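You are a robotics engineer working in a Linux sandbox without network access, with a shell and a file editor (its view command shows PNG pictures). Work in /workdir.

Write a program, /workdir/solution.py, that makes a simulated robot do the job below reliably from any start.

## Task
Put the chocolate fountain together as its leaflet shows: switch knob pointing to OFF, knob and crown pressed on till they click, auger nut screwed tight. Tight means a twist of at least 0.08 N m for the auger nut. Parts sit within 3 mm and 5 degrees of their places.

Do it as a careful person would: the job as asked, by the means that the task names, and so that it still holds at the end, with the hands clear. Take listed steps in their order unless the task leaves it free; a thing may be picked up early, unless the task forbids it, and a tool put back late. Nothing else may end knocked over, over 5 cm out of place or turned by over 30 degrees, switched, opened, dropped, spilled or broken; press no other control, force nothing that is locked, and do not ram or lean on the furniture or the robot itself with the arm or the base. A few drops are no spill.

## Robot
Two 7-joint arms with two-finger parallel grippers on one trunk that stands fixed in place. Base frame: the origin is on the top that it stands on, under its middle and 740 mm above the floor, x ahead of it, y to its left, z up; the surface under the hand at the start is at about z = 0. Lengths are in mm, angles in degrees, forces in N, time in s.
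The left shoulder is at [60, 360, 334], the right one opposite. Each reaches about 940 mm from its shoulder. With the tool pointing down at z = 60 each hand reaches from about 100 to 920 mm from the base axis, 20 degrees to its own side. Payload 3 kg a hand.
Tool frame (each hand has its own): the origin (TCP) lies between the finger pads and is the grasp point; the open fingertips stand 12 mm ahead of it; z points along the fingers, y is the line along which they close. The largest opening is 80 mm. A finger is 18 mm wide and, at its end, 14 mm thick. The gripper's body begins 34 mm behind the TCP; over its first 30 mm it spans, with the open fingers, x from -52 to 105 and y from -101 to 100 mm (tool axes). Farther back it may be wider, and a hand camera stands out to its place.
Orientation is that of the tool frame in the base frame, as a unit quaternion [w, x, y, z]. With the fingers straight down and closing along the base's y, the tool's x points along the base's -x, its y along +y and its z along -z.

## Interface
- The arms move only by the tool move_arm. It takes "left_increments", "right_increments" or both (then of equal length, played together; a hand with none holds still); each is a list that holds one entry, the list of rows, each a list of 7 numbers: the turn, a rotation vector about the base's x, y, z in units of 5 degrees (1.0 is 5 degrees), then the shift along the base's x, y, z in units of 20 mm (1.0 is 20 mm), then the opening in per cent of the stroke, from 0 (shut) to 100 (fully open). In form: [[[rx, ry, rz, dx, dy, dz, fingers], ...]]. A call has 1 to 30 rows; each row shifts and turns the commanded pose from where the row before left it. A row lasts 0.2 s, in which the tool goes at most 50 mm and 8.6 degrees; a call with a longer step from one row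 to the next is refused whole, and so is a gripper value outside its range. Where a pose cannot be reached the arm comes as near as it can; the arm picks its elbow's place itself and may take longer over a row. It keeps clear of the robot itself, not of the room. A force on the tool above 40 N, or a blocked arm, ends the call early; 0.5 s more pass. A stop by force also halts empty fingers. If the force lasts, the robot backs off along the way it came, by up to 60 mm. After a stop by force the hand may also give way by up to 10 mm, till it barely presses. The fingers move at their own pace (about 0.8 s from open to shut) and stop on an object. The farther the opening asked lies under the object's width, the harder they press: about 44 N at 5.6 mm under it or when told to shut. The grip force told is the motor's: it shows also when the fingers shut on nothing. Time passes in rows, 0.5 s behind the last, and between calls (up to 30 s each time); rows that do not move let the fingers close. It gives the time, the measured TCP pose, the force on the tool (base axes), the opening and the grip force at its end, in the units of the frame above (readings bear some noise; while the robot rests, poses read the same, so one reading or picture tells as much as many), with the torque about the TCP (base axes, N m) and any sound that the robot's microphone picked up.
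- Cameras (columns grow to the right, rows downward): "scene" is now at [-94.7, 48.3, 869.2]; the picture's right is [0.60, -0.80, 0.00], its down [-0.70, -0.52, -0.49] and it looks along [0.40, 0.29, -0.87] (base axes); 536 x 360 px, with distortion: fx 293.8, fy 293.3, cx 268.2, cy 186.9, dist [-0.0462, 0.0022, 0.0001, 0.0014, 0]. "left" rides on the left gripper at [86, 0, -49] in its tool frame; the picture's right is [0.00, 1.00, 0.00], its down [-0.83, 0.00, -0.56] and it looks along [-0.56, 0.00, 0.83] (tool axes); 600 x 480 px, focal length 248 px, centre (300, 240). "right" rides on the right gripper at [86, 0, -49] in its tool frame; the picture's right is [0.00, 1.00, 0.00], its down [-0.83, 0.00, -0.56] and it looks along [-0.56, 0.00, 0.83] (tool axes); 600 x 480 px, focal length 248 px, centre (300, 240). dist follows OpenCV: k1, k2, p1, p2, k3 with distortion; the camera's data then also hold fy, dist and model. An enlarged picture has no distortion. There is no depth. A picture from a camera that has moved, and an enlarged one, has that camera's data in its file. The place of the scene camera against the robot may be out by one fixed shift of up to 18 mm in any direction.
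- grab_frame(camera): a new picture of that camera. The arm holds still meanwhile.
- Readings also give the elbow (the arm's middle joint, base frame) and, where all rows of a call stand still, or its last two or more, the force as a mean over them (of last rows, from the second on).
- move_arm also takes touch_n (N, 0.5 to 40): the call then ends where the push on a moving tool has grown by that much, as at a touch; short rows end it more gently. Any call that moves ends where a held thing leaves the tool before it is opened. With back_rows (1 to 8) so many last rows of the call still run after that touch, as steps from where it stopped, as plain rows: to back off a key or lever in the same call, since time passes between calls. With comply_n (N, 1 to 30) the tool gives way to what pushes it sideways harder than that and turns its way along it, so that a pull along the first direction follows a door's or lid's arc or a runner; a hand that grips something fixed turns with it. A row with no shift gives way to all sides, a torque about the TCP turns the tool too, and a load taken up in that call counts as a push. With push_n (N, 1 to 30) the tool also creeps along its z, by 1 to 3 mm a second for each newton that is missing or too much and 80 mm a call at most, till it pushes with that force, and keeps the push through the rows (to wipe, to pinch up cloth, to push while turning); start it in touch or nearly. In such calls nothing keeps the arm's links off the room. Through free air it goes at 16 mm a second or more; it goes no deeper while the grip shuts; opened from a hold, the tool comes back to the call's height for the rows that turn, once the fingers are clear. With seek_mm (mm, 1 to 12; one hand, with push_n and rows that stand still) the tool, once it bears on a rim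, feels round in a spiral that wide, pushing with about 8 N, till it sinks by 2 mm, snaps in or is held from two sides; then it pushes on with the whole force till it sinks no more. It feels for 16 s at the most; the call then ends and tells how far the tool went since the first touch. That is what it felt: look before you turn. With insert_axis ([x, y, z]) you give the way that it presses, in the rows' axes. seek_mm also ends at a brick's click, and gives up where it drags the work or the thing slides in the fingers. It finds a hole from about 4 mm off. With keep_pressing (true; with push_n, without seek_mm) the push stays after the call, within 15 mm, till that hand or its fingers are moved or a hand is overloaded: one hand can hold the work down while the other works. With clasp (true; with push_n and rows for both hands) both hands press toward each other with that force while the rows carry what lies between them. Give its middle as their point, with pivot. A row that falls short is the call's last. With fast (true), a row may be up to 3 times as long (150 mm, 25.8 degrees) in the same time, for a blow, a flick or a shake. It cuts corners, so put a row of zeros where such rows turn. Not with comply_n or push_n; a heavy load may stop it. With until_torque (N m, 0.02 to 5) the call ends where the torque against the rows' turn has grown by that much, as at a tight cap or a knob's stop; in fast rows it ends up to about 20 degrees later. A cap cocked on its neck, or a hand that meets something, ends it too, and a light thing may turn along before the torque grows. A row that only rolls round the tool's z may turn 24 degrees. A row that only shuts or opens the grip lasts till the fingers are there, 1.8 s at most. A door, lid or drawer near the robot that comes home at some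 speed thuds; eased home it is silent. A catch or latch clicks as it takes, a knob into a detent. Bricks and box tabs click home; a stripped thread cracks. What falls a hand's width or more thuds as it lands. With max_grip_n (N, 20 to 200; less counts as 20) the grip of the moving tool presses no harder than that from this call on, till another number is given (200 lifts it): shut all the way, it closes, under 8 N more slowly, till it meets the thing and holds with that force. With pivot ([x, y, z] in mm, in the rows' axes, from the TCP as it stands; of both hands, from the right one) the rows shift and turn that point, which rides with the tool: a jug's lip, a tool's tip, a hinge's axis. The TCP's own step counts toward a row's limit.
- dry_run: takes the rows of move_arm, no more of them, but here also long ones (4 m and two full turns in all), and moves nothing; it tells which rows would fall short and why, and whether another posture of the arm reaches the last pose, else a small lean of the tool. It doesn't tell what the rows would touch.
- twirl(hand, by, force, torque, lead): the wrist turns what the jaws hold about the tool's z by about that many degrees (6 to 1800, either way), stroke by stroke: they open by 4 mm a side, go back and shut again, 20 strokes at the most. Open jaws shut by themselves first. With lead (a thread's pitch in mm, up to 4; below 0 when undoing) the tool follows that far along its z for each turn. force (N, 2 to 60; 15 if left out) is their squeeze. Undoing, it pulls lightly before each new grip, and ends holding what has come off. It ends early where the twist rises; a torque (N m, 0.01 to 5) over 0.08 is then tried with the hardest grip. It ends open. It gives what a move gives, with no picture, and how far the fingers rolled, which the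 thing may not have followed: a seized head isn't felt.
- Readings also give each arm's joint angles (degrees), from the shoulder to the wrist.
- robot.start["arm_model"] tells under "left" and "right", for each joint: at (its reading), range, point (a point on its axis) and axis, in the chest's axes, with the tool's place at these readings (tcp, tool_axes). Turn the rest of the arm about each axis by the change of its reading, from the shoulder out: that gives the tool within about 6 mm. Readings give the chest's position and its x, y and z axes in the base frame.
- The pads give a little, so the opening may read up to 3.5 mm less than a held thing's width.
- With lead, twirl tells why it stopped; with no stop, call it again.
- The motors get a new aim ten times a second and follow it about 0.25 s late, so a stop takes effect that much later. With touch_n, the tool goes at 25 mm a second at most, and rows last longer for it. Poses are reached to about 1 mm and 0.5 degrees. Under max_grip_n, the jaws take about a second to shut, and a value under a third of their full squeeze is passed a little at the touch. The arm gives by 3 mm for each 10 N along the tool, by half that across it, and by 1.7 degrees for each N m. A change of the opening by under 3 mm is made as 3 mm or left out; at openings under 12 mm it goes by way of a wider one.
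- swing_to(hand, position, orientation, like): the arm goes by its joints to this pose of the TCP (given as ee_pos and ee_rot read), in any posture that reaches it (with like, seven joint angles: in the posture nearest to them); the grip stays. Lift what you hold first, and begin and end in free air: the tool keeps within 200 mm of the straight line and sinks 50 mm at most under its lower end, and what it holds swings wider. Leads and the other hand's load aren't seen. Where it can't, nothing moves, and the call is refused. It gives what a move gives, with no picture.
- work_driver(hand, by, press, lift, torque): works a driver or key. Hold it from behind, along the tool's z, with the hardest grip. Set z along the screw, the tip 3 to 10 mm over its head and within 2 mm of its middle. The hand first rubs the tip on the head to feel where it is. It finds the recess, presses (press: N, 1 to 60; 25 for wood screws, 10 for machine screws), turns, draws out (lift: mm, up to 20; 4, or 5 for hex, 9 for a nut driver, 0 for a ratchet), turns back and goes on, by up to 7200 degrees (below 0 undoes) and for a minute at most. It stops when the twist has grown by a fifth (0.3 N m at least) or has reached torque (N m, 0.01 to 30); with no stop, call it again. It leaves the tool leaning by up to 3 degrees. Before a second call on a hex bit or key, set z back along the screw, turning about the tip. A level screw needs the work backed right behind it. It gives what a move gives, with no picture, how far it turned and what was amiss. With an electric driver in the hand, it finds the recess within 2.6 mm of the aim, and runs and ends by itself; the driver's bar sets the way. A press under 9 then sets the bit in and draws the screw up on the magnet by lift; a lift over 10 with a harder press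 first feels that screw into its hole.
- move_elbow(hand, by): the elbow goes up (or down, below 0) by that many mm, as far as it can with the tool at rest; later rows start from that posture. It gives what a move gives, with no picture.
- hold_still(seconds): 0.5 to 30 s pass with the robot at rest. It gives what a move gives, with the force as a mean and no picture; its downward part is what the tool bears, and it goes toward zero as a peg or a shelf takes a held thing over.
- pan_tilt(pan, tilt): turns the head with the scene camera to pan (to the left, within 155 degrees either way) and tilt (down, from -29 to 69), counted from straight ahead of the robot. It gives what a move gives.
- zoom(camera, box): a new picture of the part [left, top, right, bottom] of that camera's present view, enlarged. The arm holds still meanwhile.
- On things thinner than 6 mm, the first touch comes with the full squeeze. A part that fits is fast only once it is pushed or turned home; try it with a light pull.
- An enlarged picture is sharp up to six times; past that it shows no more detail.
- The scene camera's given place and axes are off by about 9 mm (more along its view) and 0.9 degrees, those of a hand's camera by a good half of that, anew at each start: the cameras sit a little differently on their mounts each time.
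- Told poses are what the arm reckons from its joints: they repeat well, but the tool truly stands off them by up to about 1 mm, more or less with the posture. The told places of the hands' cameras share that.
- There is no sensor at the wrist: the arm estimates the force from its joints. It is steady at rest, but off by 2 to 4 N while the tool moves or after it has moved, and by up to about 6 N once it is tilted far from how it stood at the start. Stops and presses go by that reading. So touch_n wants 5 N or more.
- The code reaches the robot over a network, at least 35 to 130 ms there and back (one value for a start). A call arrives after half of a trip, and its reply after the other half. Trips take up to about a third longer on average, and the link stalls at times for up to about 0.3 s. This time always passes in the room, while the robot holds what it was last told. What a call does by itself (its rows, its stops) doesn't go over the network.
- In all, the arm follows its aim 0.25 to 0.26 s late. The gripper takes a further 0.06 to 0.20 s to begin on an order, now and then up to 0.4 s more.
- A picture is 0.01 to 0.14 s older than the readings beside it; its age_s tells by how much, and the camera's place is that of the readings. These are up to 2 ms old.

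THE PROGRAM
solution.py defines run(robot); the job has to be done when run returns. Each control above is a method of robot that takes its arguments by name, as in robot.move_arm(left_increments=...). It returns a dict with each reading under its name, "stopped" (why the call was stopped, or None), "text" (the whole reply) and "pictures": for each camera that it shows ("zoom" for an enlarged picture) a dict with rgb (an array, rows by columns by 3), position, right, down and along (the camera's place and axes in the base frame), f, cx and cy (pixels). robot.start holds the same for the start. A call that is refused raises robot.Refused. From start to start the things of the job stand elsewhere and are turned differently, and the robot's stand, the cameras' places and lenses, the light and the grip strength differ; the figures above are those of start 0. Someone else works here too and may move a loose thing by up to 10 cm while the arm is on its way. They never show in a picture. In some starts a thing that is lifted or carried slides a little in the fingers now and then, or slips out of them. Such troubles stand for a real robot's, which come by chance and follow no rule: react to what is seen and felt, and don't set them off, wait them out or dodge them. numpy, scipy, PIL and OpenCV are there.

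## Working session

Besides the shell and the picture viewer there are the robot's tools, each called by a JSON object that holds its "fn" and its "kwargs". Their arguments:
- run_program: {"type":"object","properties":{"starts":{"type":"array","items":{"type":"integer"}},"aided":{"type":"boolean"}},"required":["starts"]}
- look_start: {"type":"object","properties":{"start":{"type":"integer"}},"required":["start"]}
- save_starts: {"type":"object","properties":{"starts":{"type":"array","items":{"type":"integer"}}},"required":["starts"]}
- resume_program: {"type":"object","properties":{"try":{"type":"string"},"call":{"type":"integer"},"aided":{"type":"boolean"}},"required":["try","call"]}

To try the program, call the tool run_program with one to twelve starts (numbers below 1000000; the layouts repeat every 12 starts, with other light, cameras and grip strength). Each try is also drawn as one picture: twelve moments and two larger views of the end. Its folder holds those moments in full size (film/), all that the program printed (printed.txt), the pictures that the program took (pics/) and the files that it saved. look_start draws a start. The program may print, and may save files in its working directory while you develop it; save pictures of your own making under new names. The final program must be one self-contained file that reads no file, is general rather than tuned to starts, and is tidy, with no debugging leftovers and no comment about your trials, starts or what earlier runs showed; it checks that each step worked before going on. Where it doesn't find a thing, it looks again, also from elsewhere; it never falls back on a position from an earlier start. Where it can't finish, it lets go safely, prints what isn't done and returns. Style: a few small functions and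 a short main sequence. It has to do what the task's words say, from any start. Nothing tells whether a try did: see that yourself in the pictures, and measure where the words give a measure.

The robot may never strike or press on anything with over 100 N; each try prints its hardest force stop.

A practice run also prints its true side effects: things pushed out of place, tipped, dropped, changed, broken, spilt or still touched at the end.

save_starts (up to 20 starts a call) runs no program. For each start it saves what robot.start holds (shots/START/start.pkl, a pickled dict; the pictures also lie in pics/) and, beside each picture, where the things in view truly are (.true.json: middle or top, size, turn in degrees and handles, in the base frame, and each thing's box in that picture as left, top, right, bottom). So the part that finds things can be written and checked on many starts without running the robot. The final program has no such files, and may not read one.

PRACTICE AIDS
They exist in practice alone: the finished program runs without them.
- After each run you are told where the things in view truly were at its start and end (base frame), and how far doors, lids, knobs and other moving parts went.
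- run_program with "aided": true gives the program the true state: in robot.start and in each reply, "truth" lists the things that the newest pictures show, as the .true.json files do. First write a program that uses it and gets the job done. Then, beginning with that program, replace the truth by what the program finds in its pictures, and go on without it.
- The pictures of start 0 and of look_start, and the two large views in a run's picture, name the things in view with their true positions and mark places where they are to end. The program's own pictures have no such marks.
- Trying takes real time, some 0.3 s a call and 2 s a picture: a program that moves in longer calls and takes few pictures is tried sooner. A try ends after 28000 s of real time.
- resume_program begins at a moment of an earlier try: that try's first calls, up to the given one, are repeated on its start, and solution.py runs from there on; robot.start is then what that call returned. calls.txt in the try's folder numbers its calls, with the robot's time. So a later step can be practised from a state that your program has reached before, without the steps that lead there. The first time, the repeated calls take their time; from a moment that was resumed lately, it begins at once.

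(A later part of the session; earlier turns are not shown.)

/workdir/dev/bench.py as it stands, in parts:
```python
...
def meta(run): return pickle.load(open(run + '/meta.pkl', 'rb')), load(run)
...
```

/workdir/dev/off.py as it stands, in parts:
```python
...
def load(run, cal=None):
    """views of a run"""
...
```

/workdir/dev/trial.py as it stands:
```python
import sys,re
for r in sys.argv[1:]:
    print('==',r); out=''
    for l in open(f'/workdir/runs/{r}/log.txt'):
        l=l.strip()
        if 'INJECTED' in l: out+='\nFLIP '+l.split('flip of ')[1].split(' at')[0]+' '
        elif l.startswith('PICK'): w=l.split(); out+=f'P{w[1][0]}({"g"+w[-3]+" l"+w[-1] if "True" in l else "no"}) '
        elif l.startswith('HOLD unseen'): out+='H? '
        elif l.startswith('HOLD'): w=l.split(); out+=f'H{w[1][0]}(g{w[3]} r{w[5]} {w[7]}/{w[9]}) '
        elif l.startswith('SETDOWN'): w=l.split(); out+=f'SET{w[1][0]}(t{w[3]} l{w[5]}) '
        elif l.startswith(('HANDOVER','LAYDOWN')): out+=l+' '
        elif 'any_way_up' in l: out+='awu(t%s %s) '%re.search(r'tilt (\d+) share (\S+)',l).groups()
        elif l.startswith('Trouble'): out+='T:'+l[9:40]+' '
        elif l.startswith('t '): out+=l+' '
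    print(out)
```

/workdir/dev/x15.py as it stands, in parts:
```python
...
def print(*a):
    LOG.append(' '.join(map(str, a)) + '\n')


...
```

```bash
cd /workdir; for r in 049_start81 049_start84 049_start85 052_start116 052_start117 052_start119 052_start121 052_start123; do echo == $r; grep -A14 "INJECTED.*nut" runs/$r/log.txt | grep "INJ\|any_way\|Trouble\|TRUE" | cut -c1-170 | head -6; done; python3 dev/trial.py 057_start126 057_start127 057_start128 | grep -v "^FLIP .* tier" | cut -c1-500; grep -B6 -A3 "stopped on its way" runs/058_start129/log.txt | cut -c1-260
```

```text
== 049_start81
INJECTED drop of auger nut at row 11: part near [403. 484. 238.] heard None
Trouble: the auger nut slipped out of the fingers.
TRUE auger nut [443.0, 501.0, 103.0] [86.0, 121.0] yaw -169.0 tilt 127
[647] t=1175.2 any_way_up auger nut from [464. 478.  76.] middle [456.45 482.46  69.47] axis [ 0.87  0.32 -0.38] tilt 112 share 0.42 (30s)
TRUE auger nut [443.0, 501.0, 103.0] [86.0, 121.0] yaw -169.0 tilt 127
[654] t=1204.4 any_way_up auger nut from [440. 506. 116.] middle [442.26 499.84 102.88] axis [ 0.76  0.24 -0.61] tilt 127 share 0.79 (28s)
== 049_start84
INJECTED drop of auger nut at row 11: part near [137. 767.  83.] heard thud
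Trouble: the auger nut slipped out of the fingers.
TRUE auger nut [152.0, 770.0, 12.0] [-5.0, 30.0] yaw -72.0 tilt 97
[392] t=623.1 any_way_up auger nut from [160.53 770.06  11.5 ] middle [150.92 770.4   12.74] axis [ 0.96  0.24 -0.13] tilt 97 share 0.63 (26s)
TRUE auger nut [152.0, 770.0, 12.0] [-5.0, 30.0] yaw -72.0 tilt 97
[400] t=657.3 any_way_up auger nut from [152. 770.  12.] middle [151.55 769.22  11.57] axis [ 0.97  0.22 -0.13] tilt 97 share 0.91 (46s)
== 049_start85
INJECTED drop of auger nut at row 8: part near [ 88. 748. 146.] heard thud
Trouble: the auger nut slipped out of the fingers.
TRUE auger nut [149.0, 809.0, 12.0] [-3.0, 28.0] yaw 141.0 tilt 97
[635] t=1172.7 any_way_up auger nut from [151.54 808.87  11.5 ] middle [149.3  809.41  11.68] axis [ 0.1   0.99 -0.13] tilt 98 share 0.78 (35s)
TRUE auger nut [149.0, 809.0, 12.0] [-3.0, 28.0] yaw 141.0 tilt 97
TRUE auger nut [149.0, 809.0, 12.0] [-3.0, 28.0] yaw 141.0 tilt 97
== 052_start116
INJECTED drop of auger nut at row 6: part near [168. 766.  43.] heard None
Trouble: the auger nut slipped out of the fingers.
TRUE auger nut [187.0, 716.0, 12.0] [0.0, 24.0] yaw -101.0 tilt 0
[641] t=1124.8 any_way_up auger nut from [186.53 714.96  11.5 ] middle [187.07 714.93  11.83] axis [-0.  0.  1.] tilt 0 share 0.92 (35s)
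TRUE auger nut [187.0, 716.0, 12.0] [0.0, 24.0] yaw -101.0 tilt 0
TRUE auger nut [187.0, 716.0, 12.0] [0.0, 24.0] yaw -101.0 tilt 0
== 052_start117
INJECTED drop of auger nut at row 2: part near [201. 661.  40.] heard None
Trouble: the auger nut slipped out of the fingers.
TRUE auger nut [180.0, 579.0, 12.0] [0.0, 24.0] yaw -68.0 tilt 0
[587] t=997.9 any_way_up auger nut from [179.76 578.09  11.5 ] middle [180.91 579.34  11.62] axis [-0.02 -0.02  1.  ] tilt 2 share 0.92 (17s)
TRUE auger nut [180.0, 579.0, 12.0] [0.0, 24.0] yaw -68.0 tilt 0
TRUE auger nut [180.0, 579.0, 12.0] [0.0, 24.0] yaw -68.0 tilt 0
== 052_start119
INJECTED drop of auger nut at row 3: part near [275. 687.  42.] heard None
Trouble: the auger nut slipped out of the fingers.
TRUE auger nut [233.0, 631.0, 12.0] [0.0, 24.0] yaw -102.0 tilt 0
[699] t=1326.4 any_way_up auger nut from [231.76 630.68  11.5 ] middle [232.63 631.25  12.04] axis [-0.03 -0.02  1.  ] tilt 2 share 0.93 (10s)
TRUE auger nut [233.0, 631.0, 12.0] [0.0, 24.0] yaw -102.0 tilt 0
TRUE auger nut [233.0, 631.0, 12.0] [0.0, 24.0] yaw -102.0 tilt 0
== 052_start121
INJECTED drop of auger nut at row 4: part near [198. 659.  34.] heard None
Trouble: the auger nut slipped out of the fingers.
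TRUE auger nut [202.0, 597.0, 12.0] [0.0, 24.0] yaw -79.0 tilt 0
[959] t=1877.7 any_way_up auger nut from [200.25 596.96  11.5 ] middle [201.7  597.93  11.85] axis [0. 0. 1.] tilt 0 share 0.93 (8s)
TRUE auger nut [202.0, 597.0, 12.0] [0.0, 24.0] yaw -79.0 tilt 0
TRUE auger nut [202.0, 597.0, 12.0] [0.0, 24.0] yaw -79.0 tilt 0
== 052_start123
INJECTED drop of auger nut at row 10: part near [398. 506. 205.] heard thud
Trouble: the auger nut slipped out of the fingers.
TRUE auger nut [476.0, 610.0, 12.0] [0.0, 24.0] yaw -1.0 tilt 180
[700] t=1257.8 any_way_up auger nut from [474.64 611.63  11.5 ] middle [476.95 609.5   12.08] axis [ 0.    0.01 -1.  ] tilt 179 share 0.88 (10s)
TRUE auger nut [476.0, 610.0, 12.0] [0.0, 24.0] yaw -1.0 tilt 180
TRUE auger nut [476.0, 610.0, 12.0] [0.0, 24.0] yaw -1.0 tilt 180
== 057_start126

FLIP auger nut awu(t70 0.85) Hl(g22.7 r71 71/70) Pl(g22.7 l0) SETl(t90 l20) awu(t98 0.79) Hl(g22.4 r53 98/97) Pl(g22.4 l46) SETl(t90 l37) awu(t97 0.82) Hl(g22.1 r55 99/97) Pl(g22.1 l45) SETl(t90 l35) awu(t97 0.89) Hl(g22.1 r55 99/97) Pl(g22.1 l44) SETl(t90 l35) awu(t98 0.90) Hl(g22.1 r53 99/97) Pl(g22.1 l45) SETl(t90 l37) awu(t98 0.84) T:the hand cannot get a good grip awu(t98 0.87) Hl(g22.4 r53 99/97) Pl(g22.4 l45) SETl(t90 l37) awu(t97 0.82) Hl(g22.1 r54 99/97) Pl(g22.1 l44) SETl(t90 l36) awu(
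== 057_start127

FLIP auger nut awu(t25 0.17) awu(t45 0.43) awu(t59 0.44) awu(t41 0.16) awu(t3 0.45) awu(t21 0.44) T:the auger nut is not where it w awu(t25 0.33) awu(t119 0.29) awu(t123 0.41) awu(t41 0.25) awu(t126 0.52) awu(t4 0.22) T:the auger nut is not where it w awu(t145 0.23) awu(t23 0.34) awu(t72 0.18) awu(t56 0.44) awu(t59 0.28) awu(t69 0.08) T:the auger nut is not where it w awu(t80 0.38) awu(t122 0.11) awu(t57 0.03) awu(t58 0.49) awu(t132 0.09) awu(t56 0.43) T:the auger nut is not where it w awu(t180 
== 057_start128

FLIP auger nut awu(t70 0.88) Hl(g22.4 r71 71/70) Pl(g22.4 l0) SETl(t90 l19) awu(t96 0.86) Hl(g22.6 r55 99/97) Pl(g22.6 l44) SETl(t90 l35) awu(t96 0.88) Hl(g22.6 r55 99/97) Pl(g22.6 l44) SETl(t90 l35) awu(t97 0.86) Hl(g22.6 r54 99/97) Pl(g22.6 l44) SETl(t90 l36) awu(t97 0.88) Hl(g22.6 r54 99/97) Pl(g22.6 l44) SETl(t90 l36) awu(t97 0.84) T:the hand cannot get a good grip awu(t97 0.85) Hl(g22.6 r61 98/97) Pl(g22.6 l37) SETl(t90 l29) awu(t98 0.86) Hl(g22.6 r54 99/97) Pl(g22.6 l46) SETl(t90 l36) awu(
[216] t=432.1 move_arm stopped=stopped in row 10 (left hand): TOUCH z=[61.2, 858.6, 17.1] F=[0.3, 0.4, 1.8] gap=28.3 {}
   SETDOWN left tilt 62 lean 9 [ 56. 850.   7.]
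TRUE auger nut [62.0, 866.0, 12.0] [-6.0, 29.0] yaw 160.0 tilt 97
[230] t=457.6 move_arm stopped=stopped in row 25 (left hand): the force on the tool passed its limit at 44 N (the readings are from after the stop) z=[160.6, 843.2, 140.6] F=[-0.6, -0.5, 1.7] gap=80.0 {}
TRUE auger nut [62.0, 866.0, 12.0] [-6.0, 29.0] yaw 160.0 tilt 97
   survey: {'base': [379, 480], 'auger nut': [61, 442]} missing []
Trouble: the left arm was stopped on its way.
TRUE auger nut [62.0, 866.0, 12.0] [-6.0, 29.0] yaw 160.0 tilt 97
[249] t=489.3 any_way_up auger nut from [ 60. 866.  12.] middle [ 62.54 865.95  11.91] axis [ 0.41  0.9  -0.14] tilt 98 share 0.73 (11s)
TRUE auger nut [62.0, 866.0, 12.0] [-6.0, 29.0] yaw 160.0 tilt 97
```

```bash
cd /workdir; for r in 052_start123 049_start84 049_start85; do echo == $r; grep -A70 "INJECTED.*nut" runs/$r/log.txt | grep -v "^TRUE\|checkpoint" | cut -c1-190 | head -32; tail -2 runs/$r/log.txt | cut -c1-200; done; grep -n -B12 "passed its limit at 44" runs/058_start129/log.txt | cut -c1-220; sed -n 205,232p runs/058_start129/calls.txt | cut -c1-160
```

```text
== 052_start123
INJECTED drop of auger nut at row 10: part near [398. 506. 205.] heard thud
Trouble: the auger nut slipped out of the fingers.
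[700] t=1257.8 any_way_up auger nut from [474.64 611.63  11.5 ] middle [476.95 609.5   12.08] axis [ 0.    0.01 -1.  ] tilt 179 share 0.88 (10s)
   survey: {'base': [385, 473], 'auger nut': [477, 609]} missing []
[705] t=1274.7 reach [477. 609.  72.] lean 1 q [-21.  19.  -9. 140.   6.  21. -27.] plan-q [-10.  -0.   8.   0.  -7.  -0.   5.] err 0.5/0.2 (2.7s)
[710] t=1280.8 fit#258 auger nut at [476.63 608.87  59.47] yaw -61.8 tilt 179.5 moved [-0.35 -0.36  0.32] [-0.38 -0.42 -1.73] share 0.96 (0.1s)
[710] t=1280.8 fit#259 auger nut at [476.78 608.88  59.38] yaw -60.0 tilt 179.4 moved [-0.21 -0.35  0.23] [-0.32 -0.43 -0.  ] share 0.95 (0.1s)
[713] t=1290.2 move_arm stopped=stopped in row 8 (left hand): TOUCH z=[132.2, 774.0, 26.6] F=[-1.1, -1.5, 1.3] gap=14.8 {}
[732] t=1320.6 any_way_up auger nut from [131.92 774.    12.33] middle [132.28 773.47  11.71] axis [-0. -0. -1.] tilt 180 share 0.90 (12s)
   survey: {'base': [385, 473], 'auger nut': [132, 774]} missing []
[736] t=1338.9 reach [134. 791.  58.] lean 23 q [-47.  27. -32. 131.  19.  51. -11.] plan-q [-33.  -4.  31.   1. -18.  -3.  13.] err 0.3/0.3 (2.8s)
[741] t=1345.1 fit#263 auger nut at [132.07 773.61  59.47] yaw -179.0 tilt 179.5 moved [-0.48  0.48 -0.04] [0.07 0.   1.17] share 0.95 (0.1s)
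[741] t=1345.1 fit#264 auger nut at [132.07 773.58  59.5 ] yaw 179.9 tilt 179.3 moved [-0.48  0.45 -0.01] [-0.1  -0.34  0.15] share 0.94 (0.0s)
[744] t=1356.7 reach [318.  96. 355.] lean 108 q [ -1.   8.  13. 138.  66. 124. -93.] plan-q [ 36.   1. -37.  -1.   2.   4.  -2.] err 0.7/0.1 (8.4s)
[745] t=1356.7 fit#265 auger nut at [319.93 100.75 350.74] yaw -83.7 tilt 60.0 moved [ 0.03 -0.05  0.02] [ 0.02 -0.23  0.02] share 0.98 (0.1s)
[745] t=1356.7 fit#266 auger nut at [319.94 100.69 350.78] yaw -84.0 tilt 59.9 moved [ 0.04 -0.1   0.06] [ 0.05 -0.06 -0.01] share 0.98 (0.1s)
[748] t=1362.2 reach [289.  52. 391.] lean 53 q [ 52. -30.   7. 162. -12.  -5.  -7.] plan-q [-0. -0.  3.  0. 10. -0. -8.] err 0.1/0.1 (3.2s)
[756] t=1376.0 fit#267 auger nut HELD at [319.23  93.64 354.85] yaw -85.4 tilt 59.6 moved [-0.65 -5.99  4.68] [-0.06  0.88 -0.45] share 0.81 (0.1s)
[756] t=1376.0 fit#268 auger nut HELD at [319.23  93.66 354.85] yaw -84.1 tilt 59.5 moved [-0.65 -5.97  4.68] [-0.39  0.36  0.11] share 0.86 (0.0s)
[758] t=1380.4 reach [338. 178.  61.] lean 8 q [ 54.  37.   9. 108.  -8.  44.   8.] plan-q [ 9. -0. -9. -0.  8. -0. -5.] err 0.5/0.2 (3.5s)
[760] t=1383.8 move_arm stopped=stopped in row 4 (right hand): TOUCH z=[199.3, 779.7, 350.3] F=[-0.1, -0.3, 0.0] gap=32.2 {}
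[767] t=1398.0 reach [339. 178.  60.] lean 0 q [ 19.   7.  11. 167. -11.   7. -64.] plan-q [ 14.  -0. -11.  -0.  11.  -0.  -8.] err 0.7/0.2 (3.3s)
[768] t=1398.0 fit#269 auger nut at [337.69 178.26   0.12] yaw -120.0 tilt 0.0 moved [-2.31  0.26  0.12] [0. 0. 0.] share 0.92 (0.1s)
[773] t=1404.2 fit#270 auger nut HELD at [338.23 178.36  36.58] yaw -117.6 tilt 1.0 moved [ 0.03 -0.46  0.6 ] [0.17 0.93 2.08] share 0.90 (0.1s)
[773] t=1404.2 fit#271 auger nut HELD at [338.27 178.44  36.63] yaw -119.7 tilt 0.7 moved [ 0.07 -0.38  0.64] [ 0.3   0.64 -0.  ] share 0.93 (0.0s)
[775] t=1408.4 reach [406. 464. 262.] lean 1 q [-12. -28.  -4. 158.  -4.  50. -35.] plan-q [-6.  0.  6.  0.  3. -0. -3.] err 0.6/0.1 (3.4s)
[776] t=1408.4 fit#272 auger at [384.77 474.04  66.  ] yaw -94.2 tilt 0.0 moved [0.37 0.21 0.  ] [0. 0. 0.] share 0.91 (0.1s)
[778] t=1410.1 fit#273 auger nut HELD at [385.1  474.24 212.81] yaw -34.0 tilt 1.0 moved [ 0.25  0.03 -0.28] [ 1.15 -0.31  0.32] share 0.94 (0.1s)
[778] t=1410.1 fit#274 auger nut HELD at [385.09 474.22 212.8 ] yaw -34.3 tilt 0.8 moved [ 0.24  0.01 -0.29] [ 0.96 -0.19  0.01] share 0.95 (0.0s)
   align auger nut [0.53, 0.53, 0.53, 0.73]
   fed auger nut [-0.29 -0.09  6.38] [ 0.2 -0.6  1.1]
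[784] t=1417.6 move_arm stopped=stopped in row 5 (left hand): TOUCH z=[383.8, 474.3, 220.4] F=[-0.5, -1.5, 1.4] gap=22.0 {}
=== checkpoint auger_nut_done after call 790 t=1574.3
t 1580.1 calls 792
== 049_start84
INJECTED drop of auger nut at row 11: part near [137. 767.  83.] heard thud
Trouble: the auger nut slipped out of the fingers.
[392] t=623.1 any_way_up auger nut from [160.53 770.06  11.5 ] middle [150.92 770.4   12.74] axis [ 0.96  0.24 -0.13] tilt 97 share 0.63 (26s)
[400] t=657.3 any_way_up auger nut from [152. 770.  12.] middle [151.55 769.22  11.57] axis [ 0.97  0.22 -0.13] tilt 97 share 0.91 (46s)
   survey: {'base': [361, 465], 'auger nut': [140, 767]} missing []
[404] t=679.4 reach [151. 769.  60.] lean 7 q [-26.  22. -44. 148.  63.  24.  66.] plan-q [-59.  -7.  53.   5. -38. -13.  26.] err 0.2/0.2 (3.6s)
[410] t=696.0 reach [296. 687.  59.] lean 15 q [-23.  18. -29. 144.  20.  37.  -8.] plan-q [-32.  -3.  29.   1. -17.  -2.  12.] err 0.3/0.3 (10.0s)
[431] t=731.1 any_way_up auger nut from [298.48 691.91  11.8 ] middle [292.43 691.55  11.32] axis [-0.44 -0.89 -0.08] tilt 95 share 0.77 (36s)
   survey: {'base': [361, 465], 'auger nut': [298, 702]} missing []
[435] t=752.9 reach [286. 678.  60.] lean 12 q [-33.  16.  -6. 153.  80.  -4. -55.] plan-q [-10.  -3.  -5.  10. -83.  -5.  69.] err 0.1/0.2 (5.3s)
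[442] t=772.8 reach [167. 783.  59.] lean 8 q [ -69.   17.   -6.  144.    9.   27. -174.] plan-q [-7. -0.  7.  0. -5. -0.  4.] err 0.7/0.2 (12.9s)
[444] t=777.0 move_arm stopped=stopped in row 10 (left hand): TOUCH z=[168.3, 782.7, 15.4] F=[0.5, 1.6, -0.4] gap=22.5 {}
[463] t=811.6 any_way_up auger nut from [168.2 777.5  11.8] middle [166.08 777.29  11.65] axis [ 0.01  0.99 -0.13] tilt 97 share 0.74 (50s)
   survey: {'base': [361, 465], 'auger nut': [166, 766]} missing []
[467] t=837.8 reach [166. 806.  56.] lean 30 q [-48.  33. -30. 121.  24.  62.  -6.] plan-q [-28.  -4.  28.   1. -16.  -3.  12.] err 0.3/0.2 (2.5s)
[473] t=851.5 reach [374. 665.  61.] lean 23 q [-26.  23. -19. 132.  17.  49.   0.] plan-q [-19.  -1.  18.   0.  -9.  -1.   7.] err 0.3/0.2 (6.6s)
[475] t=855.8 move_arm stopped=stopped in row 10 (left hand): TOUCH z=[373.3, 665.6, 18.3] F=[1.5, -0.4, 1.7] gap=22.4 {}
[494] t=886.8 any_way_up auger nut from [369.97 659.83  11.8 ] middle [368.47 663.    11.3 ] axis [ 0.54  0.83 -0.15] tilt 99 share 0.72 (28s)
[502] t=920.9 any_way_up auger nut from [368.57 666.37  11.5 ] middle [368.9  663.37  11.58] axis [ 0.57  0.82 -0.1 ] tilt 96 share 0.71 (26s)
[510] t=957.0 any_way_up auger nut from [368. 666.  12.] middle [368.52 662.77  11.47] axis [ 0.54  0.83 -0.14] tilt 98 share 0.64 (31s)
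[518] t=997.1 any_way_up auger nut from [356. 638.  52.] middle [374.76 651.52  35.55] axis [ 0.33 -0.29  0.9 ] tilt 26 share 0.10 (35s)
[526] t=1038.0 any_way_up auger nut from [344. 582. 100.] middle [329.93 572.18 110.36] axis [-0.17  0.69 -0.71] tilt 135 share 0.12 (18s)
[533] t=1067.4 any_way_up auger nut from [280. 470.  84.] middle [266.16 460.2   64.9 ] axis [ 0.32 -0.22  0.92] tilt 23 share 0.57 (23s)
[540] t=1102.9 any_way_up auger nut from [332. 602. 140.] middle [314.51 588.97 149.28] axis [-0.13  0.69 -0.72] tilt 136 share 0.18 (26s)
   survey: {'base': [361, 465], 'auger nut': [362, 653]} missing []
[544] t=1128.2 reach [386. 688.  55.] lean 31 q [-18.  34. -30. 119.  23.  65.  -7.] plan-q [-27.  -4.  28.   1. -16.  -4.  12.] err 0.4/0.2 (3.6s)
[550] t=1142.7 reach [168. 784.  62.] lean 22 q [-33.  30. -42. 131.  31.  54. -12.] plan-q [-43.  -8.  42.   1. -25.  -6.  18.] err 0.3/0.2 (7.9s)
[552] t=1147.2 move_arm stopped=stopped in row 10 (left hand): TOUCH z=[167.6, 783.9, 17.7] F=[2.1, 0.3, 1.9] gap=22.5 {}
[571] t=1180.0 any_way_up auger nut from [168.26 777.5   11.8 ] middle [172.77 780.03  11.71] axis [ 0.01  0.99 -0.11] tilt 96 share 0.78 (25s)
   survey: {'base': [361, 465], 'auger nut': [173, 769]} missing []
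[576] t=1215.7 reach [173. 796.  59.] lean 14 q [ -59.   21.  -16.  136.   15.   38. -178.] plan-q [-17.  -1.  16.   0. -10.  -1.   7.] err 0.5/0.1 (6.8s)
[582] t=1228.1 reach [168. 783.  60.] lean 8 q [ -57.   18.  -17.  143.   16.   28. -179.] plan-q [-19.  -1.  17.   0. -12.  -1.   9.] err 0.4/0.2 (5.8s)
Not done: auger nut
t 3570.2 calls 1432
== 049_start85
INJECTED drop of auger nut at row 8: part near [ 88. 748. 146.] heard thud
Trouble: the auger nut slipped out of the fingers.
[635] t=1172.7 any_way_up auger nut from [151.54 808.87  11.5 ] middle [149.3  809.41  11.68] axis [ 0.1   0.99 -0.13] tilt 98 share 0.78 (35s)
   survey: {'base': [372, 479], 'auger nut': [148, 798]} missing []
[640] t=1205.8 reach [150. 821.  60.] lean 7 q [ -46.   24.  -30.  136.   25.   32. -193.] plan-q [-33.  -4.  30.   1. -23.  -3.  17.] err 0.5/0.2 (10.6s)
[646] t=1219.0 reach [100. 795.  59.] lean 0 q [ -50.   20.  -29.  147.   31.   19. -198.] plan-q [-35.  -3.  29.   2. -31.  -4.  23.] err 0.2/0.2 (7.0s)
[648] t=1223.1 move_arm stopped=stopped in row 10 (left hand): TOUCH z=[100.7, 795.2, 14.1] F=[-0.7, 2.5, 1.4] gap=22.4 {}
[667] t=1256.8 any_way_up auger nut from [100.14 789.5   11.8 ] middle [ 98.19 792.03  11.23] axis [ 0.06  0.99 -0.14] tilt 98 share 0.76 (26s)
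   survey: {'base': [372, 479], 'auger nut': [97, 781]} missing []
[671] t=1281.4 reach [100. 822.  55.] lean 30 q [-50.  36. -36. 120.  23.  64. -16.] plan-q [-35.  -6.  36.   1. -22.  -3.  16.] err 0.2/0.2 (3.2s)
[677] t=1293.8 reach [100. 796.  61.] lean 23 q [-45.  28. -38. 131.  24.  52. -14.] plan-q [-39.  -6.  38.   1. -22.  -4.  16.] err 0.4/0.1 (6.4s)
[679] t=1298.0 move_arm stopped=stopped in row 10 (left hand): TOUCH z=[99.3, 796.0, 16.8] F=[-1.6, 1.5, 2.0] gap=22.4 {}
[698] t=1329.1 any_way_up auger nut from [100.19 789.5   11.8 ] middle [103.65 791.5   11.7 ] axis [ 0.    0.99 -0.12] tilt 97 share 0.76 (12s)
   survey: {'base': [372, 479], 'auger nut': [104, 780]} missing []
[702] t=1347.2 reach [103. 820.  56.] lean 30 q [-45.  38. -40. 120.  28.  65. -16.] plan-q [-39.  -9.  40.   1. -25.  -6.  18.] err 0.4/0.2 (3.0s)
[708] t=1359.3 reach [100. 795.  61.] lean 23 q [-40.  31. -44. 131.  30.  54. -16.] plan-q [-45.  -9.  43.   1. -27.  -6.  19.] err 0.3/0.2 (5.4s)
[710] t=1363.5 move_arm stopped=stopped in row 10 (left hand): TOUCH z=[99.4, 795.9, 18.1] F=[-3.8, 2.7, 1.8] gap=22.4 {}
[729] t=1394.5 any_way_up auger nut from [ 99.72 789.5   11.8 ] middle [ 95.97 791.76  11.67] axis [-0.01  0.99 -0.14] tilt 98 share 0.79 (25s)
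   survey: {'base': [372, 479], 'auger nut': [96, 780]} missing []
[733] t=1417.6 reach [ 96. 822.  56.] lean 30 q [-44.  40. -43. 119.  30.  67. -18.] plan-q [-42. -10.  42.   1. -27.  -6.  20.] err 0.2/0.2 (2.9s)
[739] t=1430.1 reach [100. 796.  61.] lean 23 q [-37.  32. -46. 131.  31.  54. -19.] plan-q [-48. -10.  46.   1. -29.  -6.  21.] err 0.4/0.2 (5.7s)
[741] t=1434.0 move_arm stopped=stopped in row 10 (left hand): TOUCH z=[100.0, 795.2, 16.7] F=[-2.0, 1.3, 1.0] gap=22.4 {}
[760] t=1464.6 any_way_up auger nut from [100.25 789.5   11.8 ] middle [102.28 791.17  11.54] axis [ 0.05  0.99 -0.12] tilt 97 share 0.77 (13s)
   survey: {'base': [372, 479], 'auger nut': [102, 780]} missing []
[764] t=1484.7 reach [104. 819.  56.] lean 30 q [-41.  40. -45. 120.  30.  66. -20.] plan-q [-44. -11.  44.   1. -29.  -7.  21.] err 0.7/0.2 (4.9s)
[770] t=1497.4 reach [100. 795.  60.] lean 22 q [-36.  33. -48. 131.  34.  55. -18.] plan-q [-49. -11.  47.   2. -30.  -7.  22.] err 0.5/0.1 (5.5s)
[772] t=1501.4 move_arm stopped=stopped in row 10 (left hand): TOUCH z=[99.8, 797.0, 16.6] F=[-0.9, -0.2, 2.4] gap=22.4 {}
[791] t=1531.9 any_way_up auger nut from [ 99.7 789.5  11.8] middle [101.01 792.23  11.59] axis [-0.05  0.99 -0.12] tilt 97 share 0.75 (12s)
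   survey: {'base': [372, 479], 'auger nut': [102, 781]} missing []
Trouble: the hand cannot get a good grip on the auger nut.
[811] t=1576.0 any_way_up auger nut from [101.01 792.23  11.59] middle [100.9  792.33  11.55] axis [-0.05  0.99 -0.11] tilt 96 share 0.77 (9s)
   survey: {'base': [372, 479], 'auger nut': [101, 781]} missing []
Not done: auger nut
t 3220.0 calls 1501
75-TRUE auger nut [55.0, 754.0, 11.0] [-8.0, 30.0] yaw -176.0 tilt 70
76-TRUE auger nut [55.0, 754.0, 11.0] [-8.0, 30.0] yaw -176.0 tilt 70
77-   survey: {'base': [379, 480], 'auger nut': [58, 744]} missing []
78-[207] t=415.6 reach [ 56. 754.  61.] lean 0 q [-86.  12.  -3. 156.   4.  12.  66.] plan-q [-4. -0.  3.  0. -4. -0.  3.] err 0.3/0.2 (2.1s)
79-[212] t=422.0 fit#129 auger nut HELD at [ 58.14 742.74  61.52] yaw 82.0 tilt 71.2 moved [-1.06 -0.42  0.04] [-1.49 -1.69 -0.17] share 0.84 (0.1s)
80-[212] t=422.0 fit#130 auger nut HELD at [ 58.1  742.75  61.48] yaw 83.0 tilt 71.1 moved [-1.11 -0.41  0.01] [-1.53 -1.38 -0.03] share 0.82 (0.1s)
81-   HOLD left gap 28.3 rel 71 tilt 71 true 71
82-   PICK left auger nut True gap 28.3 lean 0
83-[214] t=427.5 reach [ 61. 858.  61.] lean 9 q [-100.   22.    9.  142.    2.    8.   30.] plan-q [ 6. -0. -5. -0. 10.  1. -8.] err 0.2/0.1 (4.4s)
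84-[216] t=432.1 move_arm stopped=stopped in row 10 (left hand): TOUCH z=[61.2, 858.6, 17.1] F=[0.3, 0.4, 1.8] gap=28.3 {}
85-   SETDOWN left tilt 62 lean 9 [ 56. 850.   7.]
86-TRUE auger nut [62.0, 866.0, 12.0] [-6.0, 29.0] yaw 160.0 tilt 97
87:[230] t=457.6 move_arm stopped=stopped in row 25 (left hand): the force on the tool passed its limit at 44 N (the readings are from after the stop) z=[160.6, 843.2, 140.6] F=[-0.6, -0.5, 1.7] gap=80.0 {}
205 413.8 s move_arm
206 414.3 s dry_run
207 415.6 s move_arm
208 416.4 s move_arm
209 418.9 s move_arm
210 419.9 s move_arm
211 422.0 s move_arm
212 422.1 s zoom
213 425.3 s dry_run
214 427.5 s move_arm
215 429.5 s move_arm
216 432.1 s move_arm
217 433.1 s move_arm
218 434.6 s move_arm
219 435.8 s move_arm
220 435.9 s dry_run
221 441.0 s move_arm
222 441.1 s grab_frame
223 441.4 s dry_run
224 444.1 s move_arm
225 444.2 s grab_frame
226 444.4 s dry_run
227 447.6 s move_arm
228 447.6 s grab_frame
229 452.1 s dry_run
230 457.6 s move_arm
231 458.3 s move_arm
232 459.6 s move_arm
```

```bash
cd /workdir; ls runs/058_start129 | head -30; ls runs/058_start129/film; cat runs/058_start129/printed.txt | tail -12 | cut -c1-300; grep -h "passed its limit" runs/0[45]*/log.txt | cut -c1-230 | sed 's/(the readings are from after the stop)//' ; grep -l "passed its limit" runs/0[45]*/log.txt; sed -n 87,100p runs/058_start129/log.txt | cut -c1-220
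```

```text
calls.txt
film
film.png
log.txt
meta.pkl
pics
printed.txt
solution.py
00_0s.png
01_54s.png
02_111s.png
03_189s.png
04_321s.png
05_502s.png
06_778s.png
07_1017s.png
08_1256s.png
09_1470s.png
10_1813s.png
11_2216s.png
Trouble: the hand cannot get a good grip on the auger nut.
Trouble: the hand cannot get a good grip on the auger nut.
Trouble: the hand cannot get a good grip on the auger nut.
t RECOVERED auger nut 0 0
Trouble: the left arm cannot reach the place.
Trouble: the left arm cannot reach the place.
Trouble: the left arm cannot reach the place.
Trouble: the left arm cannot reach the place.
Trouble: the left arm cannot reach the place.
Trouble: the left arm cannot reach the place.
t FAILED switch knob
t 2216.0 calls 1084
[138] t=210.7 move_arm stopped=stopped in row 4 (left hand): the force on the tool passed its limit at 40 N  z=[102.9, 776.6, 43.6] F=[-0.7, 0.6, -4.9] gap=26.7 {}
[319] t=477.4 move_arm stopped=stopped in row 17 (left hand): the force on the tool passed its limit at 40 N  z=[490.2, 427.9, 138.6] F=[-0.3, -0.5, -0.1] gap=80.0 {}
[875] t=1757.2 move_arm stopped=stopped in row 16 (left hand): the force on the tool passed its limit at 40 N  z=[485.5, 350.4, 136.2] F=[0.6, 0.2, -0.4] gap=79.6 {}
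[230] t=457.6 move_arm stopped=stopped in row 25 (left hand): the force on the tool passed its limit at 44 N  z=[160.6, 843.2, 140.6] F=[-0.6, -0.5, 1.7] gap=80.0 {}
runs/040_start52/log.txt
runs/041_start62/log.txt
runs/052_start121/log.txt
runs/058_start129/log.txt
[230] t=457.6 move_arm stopped=stopped in row 25 (left hand): the force on the tool passed its limit at 44 N (the readings are from after the stop) z=[160.6, 843.2, 140.6] F=[-0.6, -0.5, 1.7] gap=80.0 {}
TRUE auger nut [62.0, 866.0, 12.0] [-6.0, 29.0] yaw 160.0 tilt 97
   survey: {'base': [379, 480], 'auger nut': [61, 442]} missing []
Trouble: the left arm was stopped on its way.
TRUE auger nut [62.0, 866.0, 12.0] [-6.0, 29.0] yaw 160.0 tilt 97
[249] t=489.3 any_way_up auger nut from [ 60. 866.  12.] middle [ 62.54 865.95  11.91] axis [ 0.41  0.9  -0.14] tilt 98 share 0.73 (11s)
TRUE auger nut [62.0, 866.0, 12.0] [-6.0, 29.0] yaw 160.0 tilt 97
TRUE auger nut [62.0, 866.0, 12.0] [-6.0, 29.0] yaw 160.0 tilt 97
   survey: {'base': [379, 480], 'auger nut': [58, 856]} missing []
[253] t=508.4 reach [ 80. 902.  48.] lean 45 q [-67.  52. -20.  87.   1.  86. -21.] plan-q [-18.  -2.  22.  -0. -15.   1.  10.] err 0.6/0.0 (3.4s)
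[258] t=515.1 fit#151 auger nut HELD at [ 58.58 854.94  67.63] yaw -102.7 tilt 99.0 moved [ 0.24 -0.03  0.39] [-1.66 -0.84  0.39] share 0.91 (0.2s)
[258] t=515.1 fit#152 auger nut HELD at [ 58.58 854.95  67.59] yaw -110.6 tilt 99.0 moved [ 0.24 -0.02  0.35] [-1.07  0.28  0.19] share 0.94 (0.1s)
   HOLD left gap 22.6 rel 54 tilt 99 true 98
   PICK left auger nut True gap 22.6 lean 45
```

```bash
cd /workdir; python3 - <<'E'
import pickle, numpy as np
m=pickle.load(open('runs/058_start129/meta.pkl','rb'))
last={}
for k,e in enumerate(m['meta']):
    t=e['truth'] or []
    t=t['things'] if isinstance(t,dict) else t
    if 215<e['n']<245:
        print(k,e['n'],[(x['name'][:8],[int(c) for c in x['centre']],x['tilt']) for x in t])
E
ls runs/058_start129/pics | sed -n 55,75p
```

```text
42 222 [('fountain', [351, 480, 40], 0), ('steel ba', [385, 692, 22], 0), ('auger', [215, 649, 79], 0), ('tower', [201, 794, 65], 0), ('large ti', [324, 874, 13], 0), ('medium t', [232, 315, 13], 0), ('small ti', [310, 195, 12], 0), ('switch k', [215, 218, 9], 0), ('crown', [439, 192, 9], 0), ('auger nu', [62, 866, 12], 97), ('thumb nu', [309, -76, 123], 0), ('drying s', [215, 649, 12], 0), ('thumb nu', [221, -76, 123], 0), ('clamp ri', [265, -39, 116], 0), ('fountain', [595, 566, 133], 0), ('pump hou', [265, -67, 97], 0)]
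43 225 [('fountain', [351, 480, 40], 0), ('steel ba', [385, 692, 22], 0), ('auger', [215, 649, 79], 0), ('tower', [201, 794, 65], 0), ('large ti', [324, 874, 13], 0), ('medium t', [232, 315, 13], 0), ('small ti', [310, 195, 12], 0), ('switch k', [215, 218, 9], 0), ('crown', [439, 192, 9], 0), ('auger nu', [62, 866, 12], 97), ('thumb nu', [309, -76, 123], 0), ('fountain', [595, 566, 133], 0), ('thumb nu', [221, -76, 123], 0), ('drying s', [215, 649, 12], 0), ('clamp ri', [265, -39, 116], 0), ('pump hou', [265, -67, 97], 0)]
44 228 [('fountain', [351, 480, 40], 0), ('steel ba', [385, 692, 22], 0), ('auger', [215, 649, 79], 0), ('tower', [201, 794, 65], 0), ('large ti', [324, 874, 13], 0), ('medium t', [232, 315, 13], 0), ('small ti', [310, 195, 12], 0), ('switch k', [215, 218, 9], 0), ('crown', [439, 192, 9], 0), ('auger nu', [62, 866, 12], 97), ('thumb nu', [265, 1, 123], 0), ('thumb nu', [309, -76, 123], 0), ('scrap tr', [255, 100, 11], 0), ('thumb nu', [221, -76, 123], 0), ('pump lea', [589, 140, 133], 0), ('clamp ri', [265, -39, 116], 0)]
45 236 [('fountain', [351, 480, 40], 0), ('steel ba', [385, 692, 22], 0), ('auger', [215, 649, 79], 0), ('tower', [196, 788, 65], 0), ('large ti', [324, 874, 13], 0), ('medium t', [232, 315, 13], 0), ('small ti', [310, 195, 12], 0), ('switch k', [215, 218, 9], 0), ('crown', [439, 192, 9], 0), ('auger nu', [62, 866, 12], 97), ('thumb nu', [309, -76, 123], 0), ('drying s', [215, 649, 12], 0), ('thumb nu', [221, -76, 123], 0), ('clamp ri', [265, -39, 116], 0), ('fountain', [595, 566, 133], 0), ('pump hou', [265, -67, 97], 0)]
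46 239 [('fountain', [351, 480, 40], 0), ('steel ba', [385, 692, 22], 0), ('auger', [215, 649, 79], 0), ('tower', [196, 788, 65], 0), ('large ti', [324, 874, 13], 0), ('medium t', [232, 315, 13], 0), ('small ti', [310, 195, 12], 0), ('switch k', [215, 218, 9], 0), ('crown', [439, 192, 9], 0), ('auger nu', [62, 866, 12], 97), ('thumb nu', [309, -76, 123], 0), ('fountain', [595, 566, 133], 0), ('thumb nu', [221, -76, 123], 0), ('drying s', [215, 649, 12], 0), ('clamp ri', [265, -39, 116], 0), ('pump hou', [265, -67, 97], 0)]
47 242 [('fountain', [351, 480, 40], 0), ('steel ba', [385, 692, 22], 0), ('auger', [215, 649, 79], 0), ('tower', [196, 788, 65], 0), ('large ti', [324, 874, 13], 0), ('medium t', [232, 315, 13], 0), ('small ti', [310, 195, 12], 0), ('switch k', [215, 218, 9], 0), ('crown', [439, 192, 9], 0), ('auger nu', [62, 866, 12], 97), ('thumb nu', [265, 1, 123], 0), ('thumb nu', [309, -76, 123], 0), ('scrap tr', [255, 100, 11], 0), ('thumb nu', [221, -76, 123], 0), ('pump lea', [589, 140, 133], 0), ('clamp ri', [265, -39, 116], 0)]
1031_zoom.json
1031_zoom.png
1047_left.json
1047_left.png
104_zoom.json
104_zoom.png
1050_left.json
1050_left.png
1053_left.json
1053_left.png
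1056_zoom.json
1056_zoom.png
105_left.json
105_left.png
1060_zoom.json
1060_zoom.png
1064_zoom.json
1064_zoom.png
1067_zoom.json
1067_zoom.png
1082_left.json
```

```bash
cd /workdir; python3 - <<'E'
import pickle, numpy as np
np.set_printoptions(precision=1,suppress=True)
m=pickle.load(open('runs/058_start129/meta.pkl','rb'))
for i,f in enumerate(m['fits']):
    if f['k'] in (41,44,47) or 36<f['k']<41: print(i,f['k'],f['part'],f['out'][:3,3],round(f['share'],2))
E
cat runs/058_start129/pics/*.json | head -0; python3 -c "
import json,glob
for f in sorted(glob.glob('/workdir/runs/058_start129/pics/*_*.json'),key=lambda s:int(s.split('/')[-1].split('_')[0]))[40:52]: print(f.split('/')[-1], json.load(open(f))['position'])"
```

```text
119 38 base [379.4 478.5   0. ] 1.0
120 38 basin [385.6 690.9   0. ] 0.86
121 38 large tier [324.1 872.7   0. ] 0.84
122 38 medium tier [232.3 313.8   0. ] 0.87
123 38 small tier [310.3 194.2   0. ] 0.82
124 38 tower [195.8 788.3   0. ] 0.76
125 38 drying stand [214.7 648.1   0. ] 0.85
126 38 crown [439.4 191.3   0. ] 0.8
127 38 auger nut [ 60.6 442.2   0. ] 0.77
128 38 switch knob [215.4 217.    0. ] 0.98
129 41 auger nut [ 58.1 742.7  61.5] 0.84
130 41 auger nut [ 58.1 742.7  61.5] 0.82
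131 44 base [379.4 478.6   0. ] 1.0
132 44 basin [385.8 691.1   0. ] 0.87
133 44 large tier [324.  872.8   0. ] 0.85
134 44 medium tier [232.3 313.9   0. ] 0.89
135 44 small tier [310.3 194.1   0. ] 0.85
136 44 tower [195.7 788.2   0. ] 0.75
137 44 drying stand [215.1 648.1   0. ] 0.91
138 44 crown [439.7 191.4   0. ] 0.76
139 44 auger nut [ 61.  442.2   0. ] 0.74
140 44 switch knob [215.4 217.1   0. ] 0.98
141 47 base [379.2 478.7   0. ] 1.0
142 47 basin [385.7 691.2   0. ] 0.87
143 47 large tier [323.9 872.7   0. ] 0.85
144 47 medium tier [232.3 313.8   0. ] 0.89
145 47 small tier [310.4 194.1   0. ] 0.84
146 47 tower [189.6 783.9   0. ] 0.78
147 47 drying stand [214.4 648.    0. ] 0.88
148 47 crown [439.1 191.6   0. ] 0.78
149 47 auger nut [ 59.7 442.3   0. ] 0.81
150 47 switch knob [215.3 217.1   0. ] 0.96
223_left.json [261.1, 479.9, 400.9]
227_left.json [260.9, 269.7, 400.1]
230_zoom.json [-31.0, 764.5, 142.6]
235_zoom.json [140.7, 767.4, 143.1]
247_zoom.json [136.9, 724.9, 119.2]
257_left.json [262.2, 719.7, 400.4]
260_left.json [261.1, 479.7, 400.7]
264_left.json [261.8, 270.7, 400.5]
272_left.json [261.8, 719.6, 401.3]
275_left.json [261.7, 479.6, 401.4]
279_left.json [262.0, 270.0, 400.6]
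282_zoom.json [-25.8, 866.5, 122.1]
```

```bash
cd /workdir; cat dev/mock.py; cat dev/t20.py; ls runs/051_start*/ | head -40; cat dev/build.sh
```

```text
import pickle, json, glob, sys, time, numpy as np
sys.path.insert(0, '/workdir/dev')
import prog as P
from scipy.spatial.transform import Rotation
np.set_printoptions(precision=1, suppress=True, linewidth=170)
class Mock:
    class Refused(Exception): pass
    def __init__(s, k):
        s.start = pickle.load(open(f'/workdir/shots/{k}/start.pkl', 'rb'))
        s.state = dict(s.start); s.kin = {side: P.Arm(s, side) for side in ('left', 'right')}; s.calls = 0; s.verbose = True
    def put(s, side, pose, q):
        x, y, z, w = Rotation.from_matrix(pose[:3, :3]).as_quat()
        s.state.update({side + '_ee_pos': pose[:3, 3].tolist(), side + '_ee_rot': [w, x, y, z], side + '_joint angles': list(q)})
        s.kin[side].read(s.state); s.calls += 1
        return dict(s.state)
    def swing_to(s, hand, position, orientation, like):
        pose = P.shift(*position); w, x, y, z = orientation; pose[:3, :3] = Rotation.from_quat([x, y, z, w]).as_matrix()
        if s.verbose: print('  swing', hand, np.array(position), np.array(like))
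        return s.put(hand, pose, like)
    def play(s, kw):
        side = 'left' if 'left_increments' in kw else 'right'; a = s.kin[side]; pose, q, ok = a.pose.copy(), a.joints[None], True
        for r in kw[side + '_increments'][0]:
            pose[:3, :3] = P.turn(*np.array(r[:3]) * 5)[:3, :3] @ pose[:3, :3]; pose[:3, 3] += np.array(r[3:6]) * 20
            q = q.copy(); q[0, 2] *= 0.97
            q, arr = a.solve(pose[None], q, 10); ok &= bool(arr[0])
        return side, pose, q[0], ok
    def dry_run(s, **kw): return {'text': 'in reach' if s.play(kw)[3] else 'short'}
    def move_arm(s, **kw): return s.put(*s.play(kw)[:3])
def truth(k):
    T = {}
    for f in glob.glob(f'/workdir/shots/{k}/pics/*.true.json'):
        for t in json.load(open(f))['things']: T[t['name']] = t
    return T
BY = {p.name: p for p in vars(P).values() if isinstance(p, P.Part)}
def restore(path, k=0):
    st = pickle.load(open(path, 'rb')); r = Mock(k); r.start = st['start']; r.state = dict(r.start)
    r.kin = {side: P.Arm(r, side) for side in ('left', 'right')}
    c = P.Cell(r)
    for a in (c.left, c.right):
        vars(a).update(st['arms'][a.side]); a.part = BY.get(a.part); r.put(a.side, a.pose, a.joints)
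    c.where = {BY[k]: v for k, v in st['where'].items()}; c.mounted = [BY[k] for k in st['mounted']]
    for v in st['views']:
        view = P.View.__new__(P.View); vars(view).update({k: (x.astype(np.float32) if getattr(x, 'ndim', 0) == 3 else x) for k, x in v.items()}); c.views.append(view)
    return r, c
def why(cell, arm, q, ignore=()):
    upper, lower = arm.balls(q[None]); x, y, z, radius = np.moveaxis(lower[0], 1, 0); out = {}
    foot, slope = P.LEAFLETS[0], np.radians(P.LEAFLETS[1])
    G = {'leaf': np.maximum((foot - x) * np.sin(slope) + z * np.cos(slope), z - 280), 'neigh': np.maximum(y - P.NEIGHBOUR[0], z - P.NEIGHBOUR[1]),
         'table': np.where(np.arange(len(z)) < len(P.HAND) + 6, z - 4, np.inf)}
    posts = [('trunk', 0, 0, 900, 60)] + [(f'ped{i}', *arm.points[0, :2], *step) for i, step in enumerate(P.PEDESTAL)]
    posts += [(f'{part.name}{i}', *P.apply(pose, np.array([[at_x, at_y, top]]))[0], max(radii[:2]))
              for part, pose in cell.where.items() if part not in ignore for i, (at_x, at_y, _, top, *radii) in enumerate(part.solids)]
    for n, px, py, top, size in posts: G[n] = np.hypot(np.maximum(np.hypot(x - px, y - py) - size, 0), np.maximum(z - top, 0))
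    res = [(round(float((g - radius).min()), 1), n, int((g - radius).argmin()) - 6) for n, g in G.items()]
    other = cell.left if arm is cell.right else cell.right
    res += [(round(float(P.ball_gaps(lower[:, 4:], upper[:, :4])[0]), 1), 'own', 0),
            (round(float(P.ball_gaps(np.concatenate([upper, lower], 1), np.concatenate(other.balls(other.joints[None]), 1))[0]), 1), 'other', 0)]
    return sorted(res)[:3]
# planner-only walk through the job on the true layouts
from mock import *
from prog import *
import prog
names = {'base': 'fountain base', 'basin': 'steel basin'}
def tp(T, part):
    t = T[names.get(part.name, part.name)]; x, y, z = t['centre']
    if part is BASE: return shift(x, y) @ turn(z=t['yaw'] - 90) @ shift(-27.5)
    return shift(x, y, t['foot_top_z'][0]) @ turn(z=t['yaw'] - 90)
import glob, pickle
def full_truth(k):
    T = truth(k)
    run = {0: '009_start0'}.get(k, f'010_start{k + 12}')
    m = pickle.load(open(f'/workdir/runs/{run}/meta.pkl', 'rb'))
    m = m['meta'] if isinstance(m, dict) else m
    for e in m[:3]:
        t = e.get('truth') or []
        for thing in (t['things'] if isinstance(t, dict) else t): T.setdefault(thing['name'], thing)
    return T
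prog.examine = lambda *a, **k: None
prog.check_hold = lambda *a: None
prog.free_spots = lambda cell, arm, part: [s for s in (np.array(v, float) for v in ([80, 780, 0], [20, 760, 0], [130, 750, 0], [60, 850, 0], [140, 850, 0]))
        if cell.room()[norm(SPOTS - s, axis=1).argmin()] > part.radius + 30]
def fingers(s, o, **k):
    s.gap = s.opening - 13 if o == 0 else o; s.opening = o
Arm.fingers = fingers
_reach = prog.reach
LOG = []
def reach(cell, arm, options, *a, **k):
    i = _reach(cell, arm, options, *a, **k); LOG.append(f'{180 - tilt_of(arm.pose):.0f}/{arm.joints[3]:.0f}'); return i
prog.reach = reach
if __name__ == '__main__':
  for k in map(int, sys.argv[1:]):
    r = Mock(k); r.verbose = False; r.state['stopped'] = None; c = Cell(r); T = full_truth(k); arm = c.left
    for part in (BASE, *STEPS):
        c.where[part] = tp(T, part)
    c.where.update({e: c.where[BASE] @ shift(*e.seat) for e in FIXED}); c.where[STAND] = c.where[AUGER] @ shift(z=-12)
    park(c, c.right); reach(c, arm, [[LOOKOUTS[0]]])
    print(k, 'base r', norm(c.where[BASE][:2, 3] - [60, 360]).round())
    prog.calibrate = lambda *a: None; arm.next_gap = 31; make_room(c, arm); c.where.update({e: c.where[BASE] @ shift(*e.seat) for e in FIXED}); print('   base', c.where[BASE][:3, 3], LOG)
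    for part in STEPS:
        t0 = time.time(); LOG.clear(); arm.next_gap = part.width - 1
        try:
            fetch(c, arm, part); feed(c, arm); release(c, arm)
        except Stuck as e:
            LOG.append('FAIL ' + str(e)); arm.part = None
        c.where[part] = c.seat(part); c.mounted.append(part)
        print('  ', part.name, LOG, f'{time.time() - t0:.0f}s', flush=True)
        reach(c, arm, [[LOOKOUTS[1]]])
runs/051_start104/:
calls.txt
ck_auger_done.pkl
ck_auger_held.pkl
ck_auger_nut_done.pkl
ck_auger_nut_fed.pkl
ck_auger_nut_held.pkl
ck_basin_done.pkl
ck_basin_held.pkl
ck_crown_done.pkl
ck_crown_fed.pkl
ck_crown_held.pkl
ck_large_tier_done.pkl
ck_large_tier_held.pkl
ck_medium_tier_done.pkl
ck_medium_tier_held.pkl
ck_small_tier_done.pkl
ck_small_tier_held.pkl
ck_switch_knob_done.pkl
ck_switch_knob_held.pkl
ck_tower_done.pkl
ck_tower_held.pkl
film
film.png
log.txt
meta.pkl
pics
printed.txt
solution.py

runs/051_start105/:
calls.txt
ck_auger_done.pkl
ck_auger_held.pkl
ck_auger_nut_done.pkl
ck_auger_nut_fed.pkl
ck_auger_nut_held.pkl
ck_basin_done.pkl
ck_basin_held.pkl
ck_crown_done.pkl
#!/bin/bash
# dev/build.sh [extra dev files...] : concatenates the sources (and dev files) into solution.py
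cd /workdir
cat src/[0-9]*.py "$@" > solution.py
cat src/[0-9]*.py > dev/prog.py
python3 -m pyflakes solution.py 2>/dev/null; python3 -c "import ast;ast.parse(open('solution.py').read())"; wc -l solution.py
```

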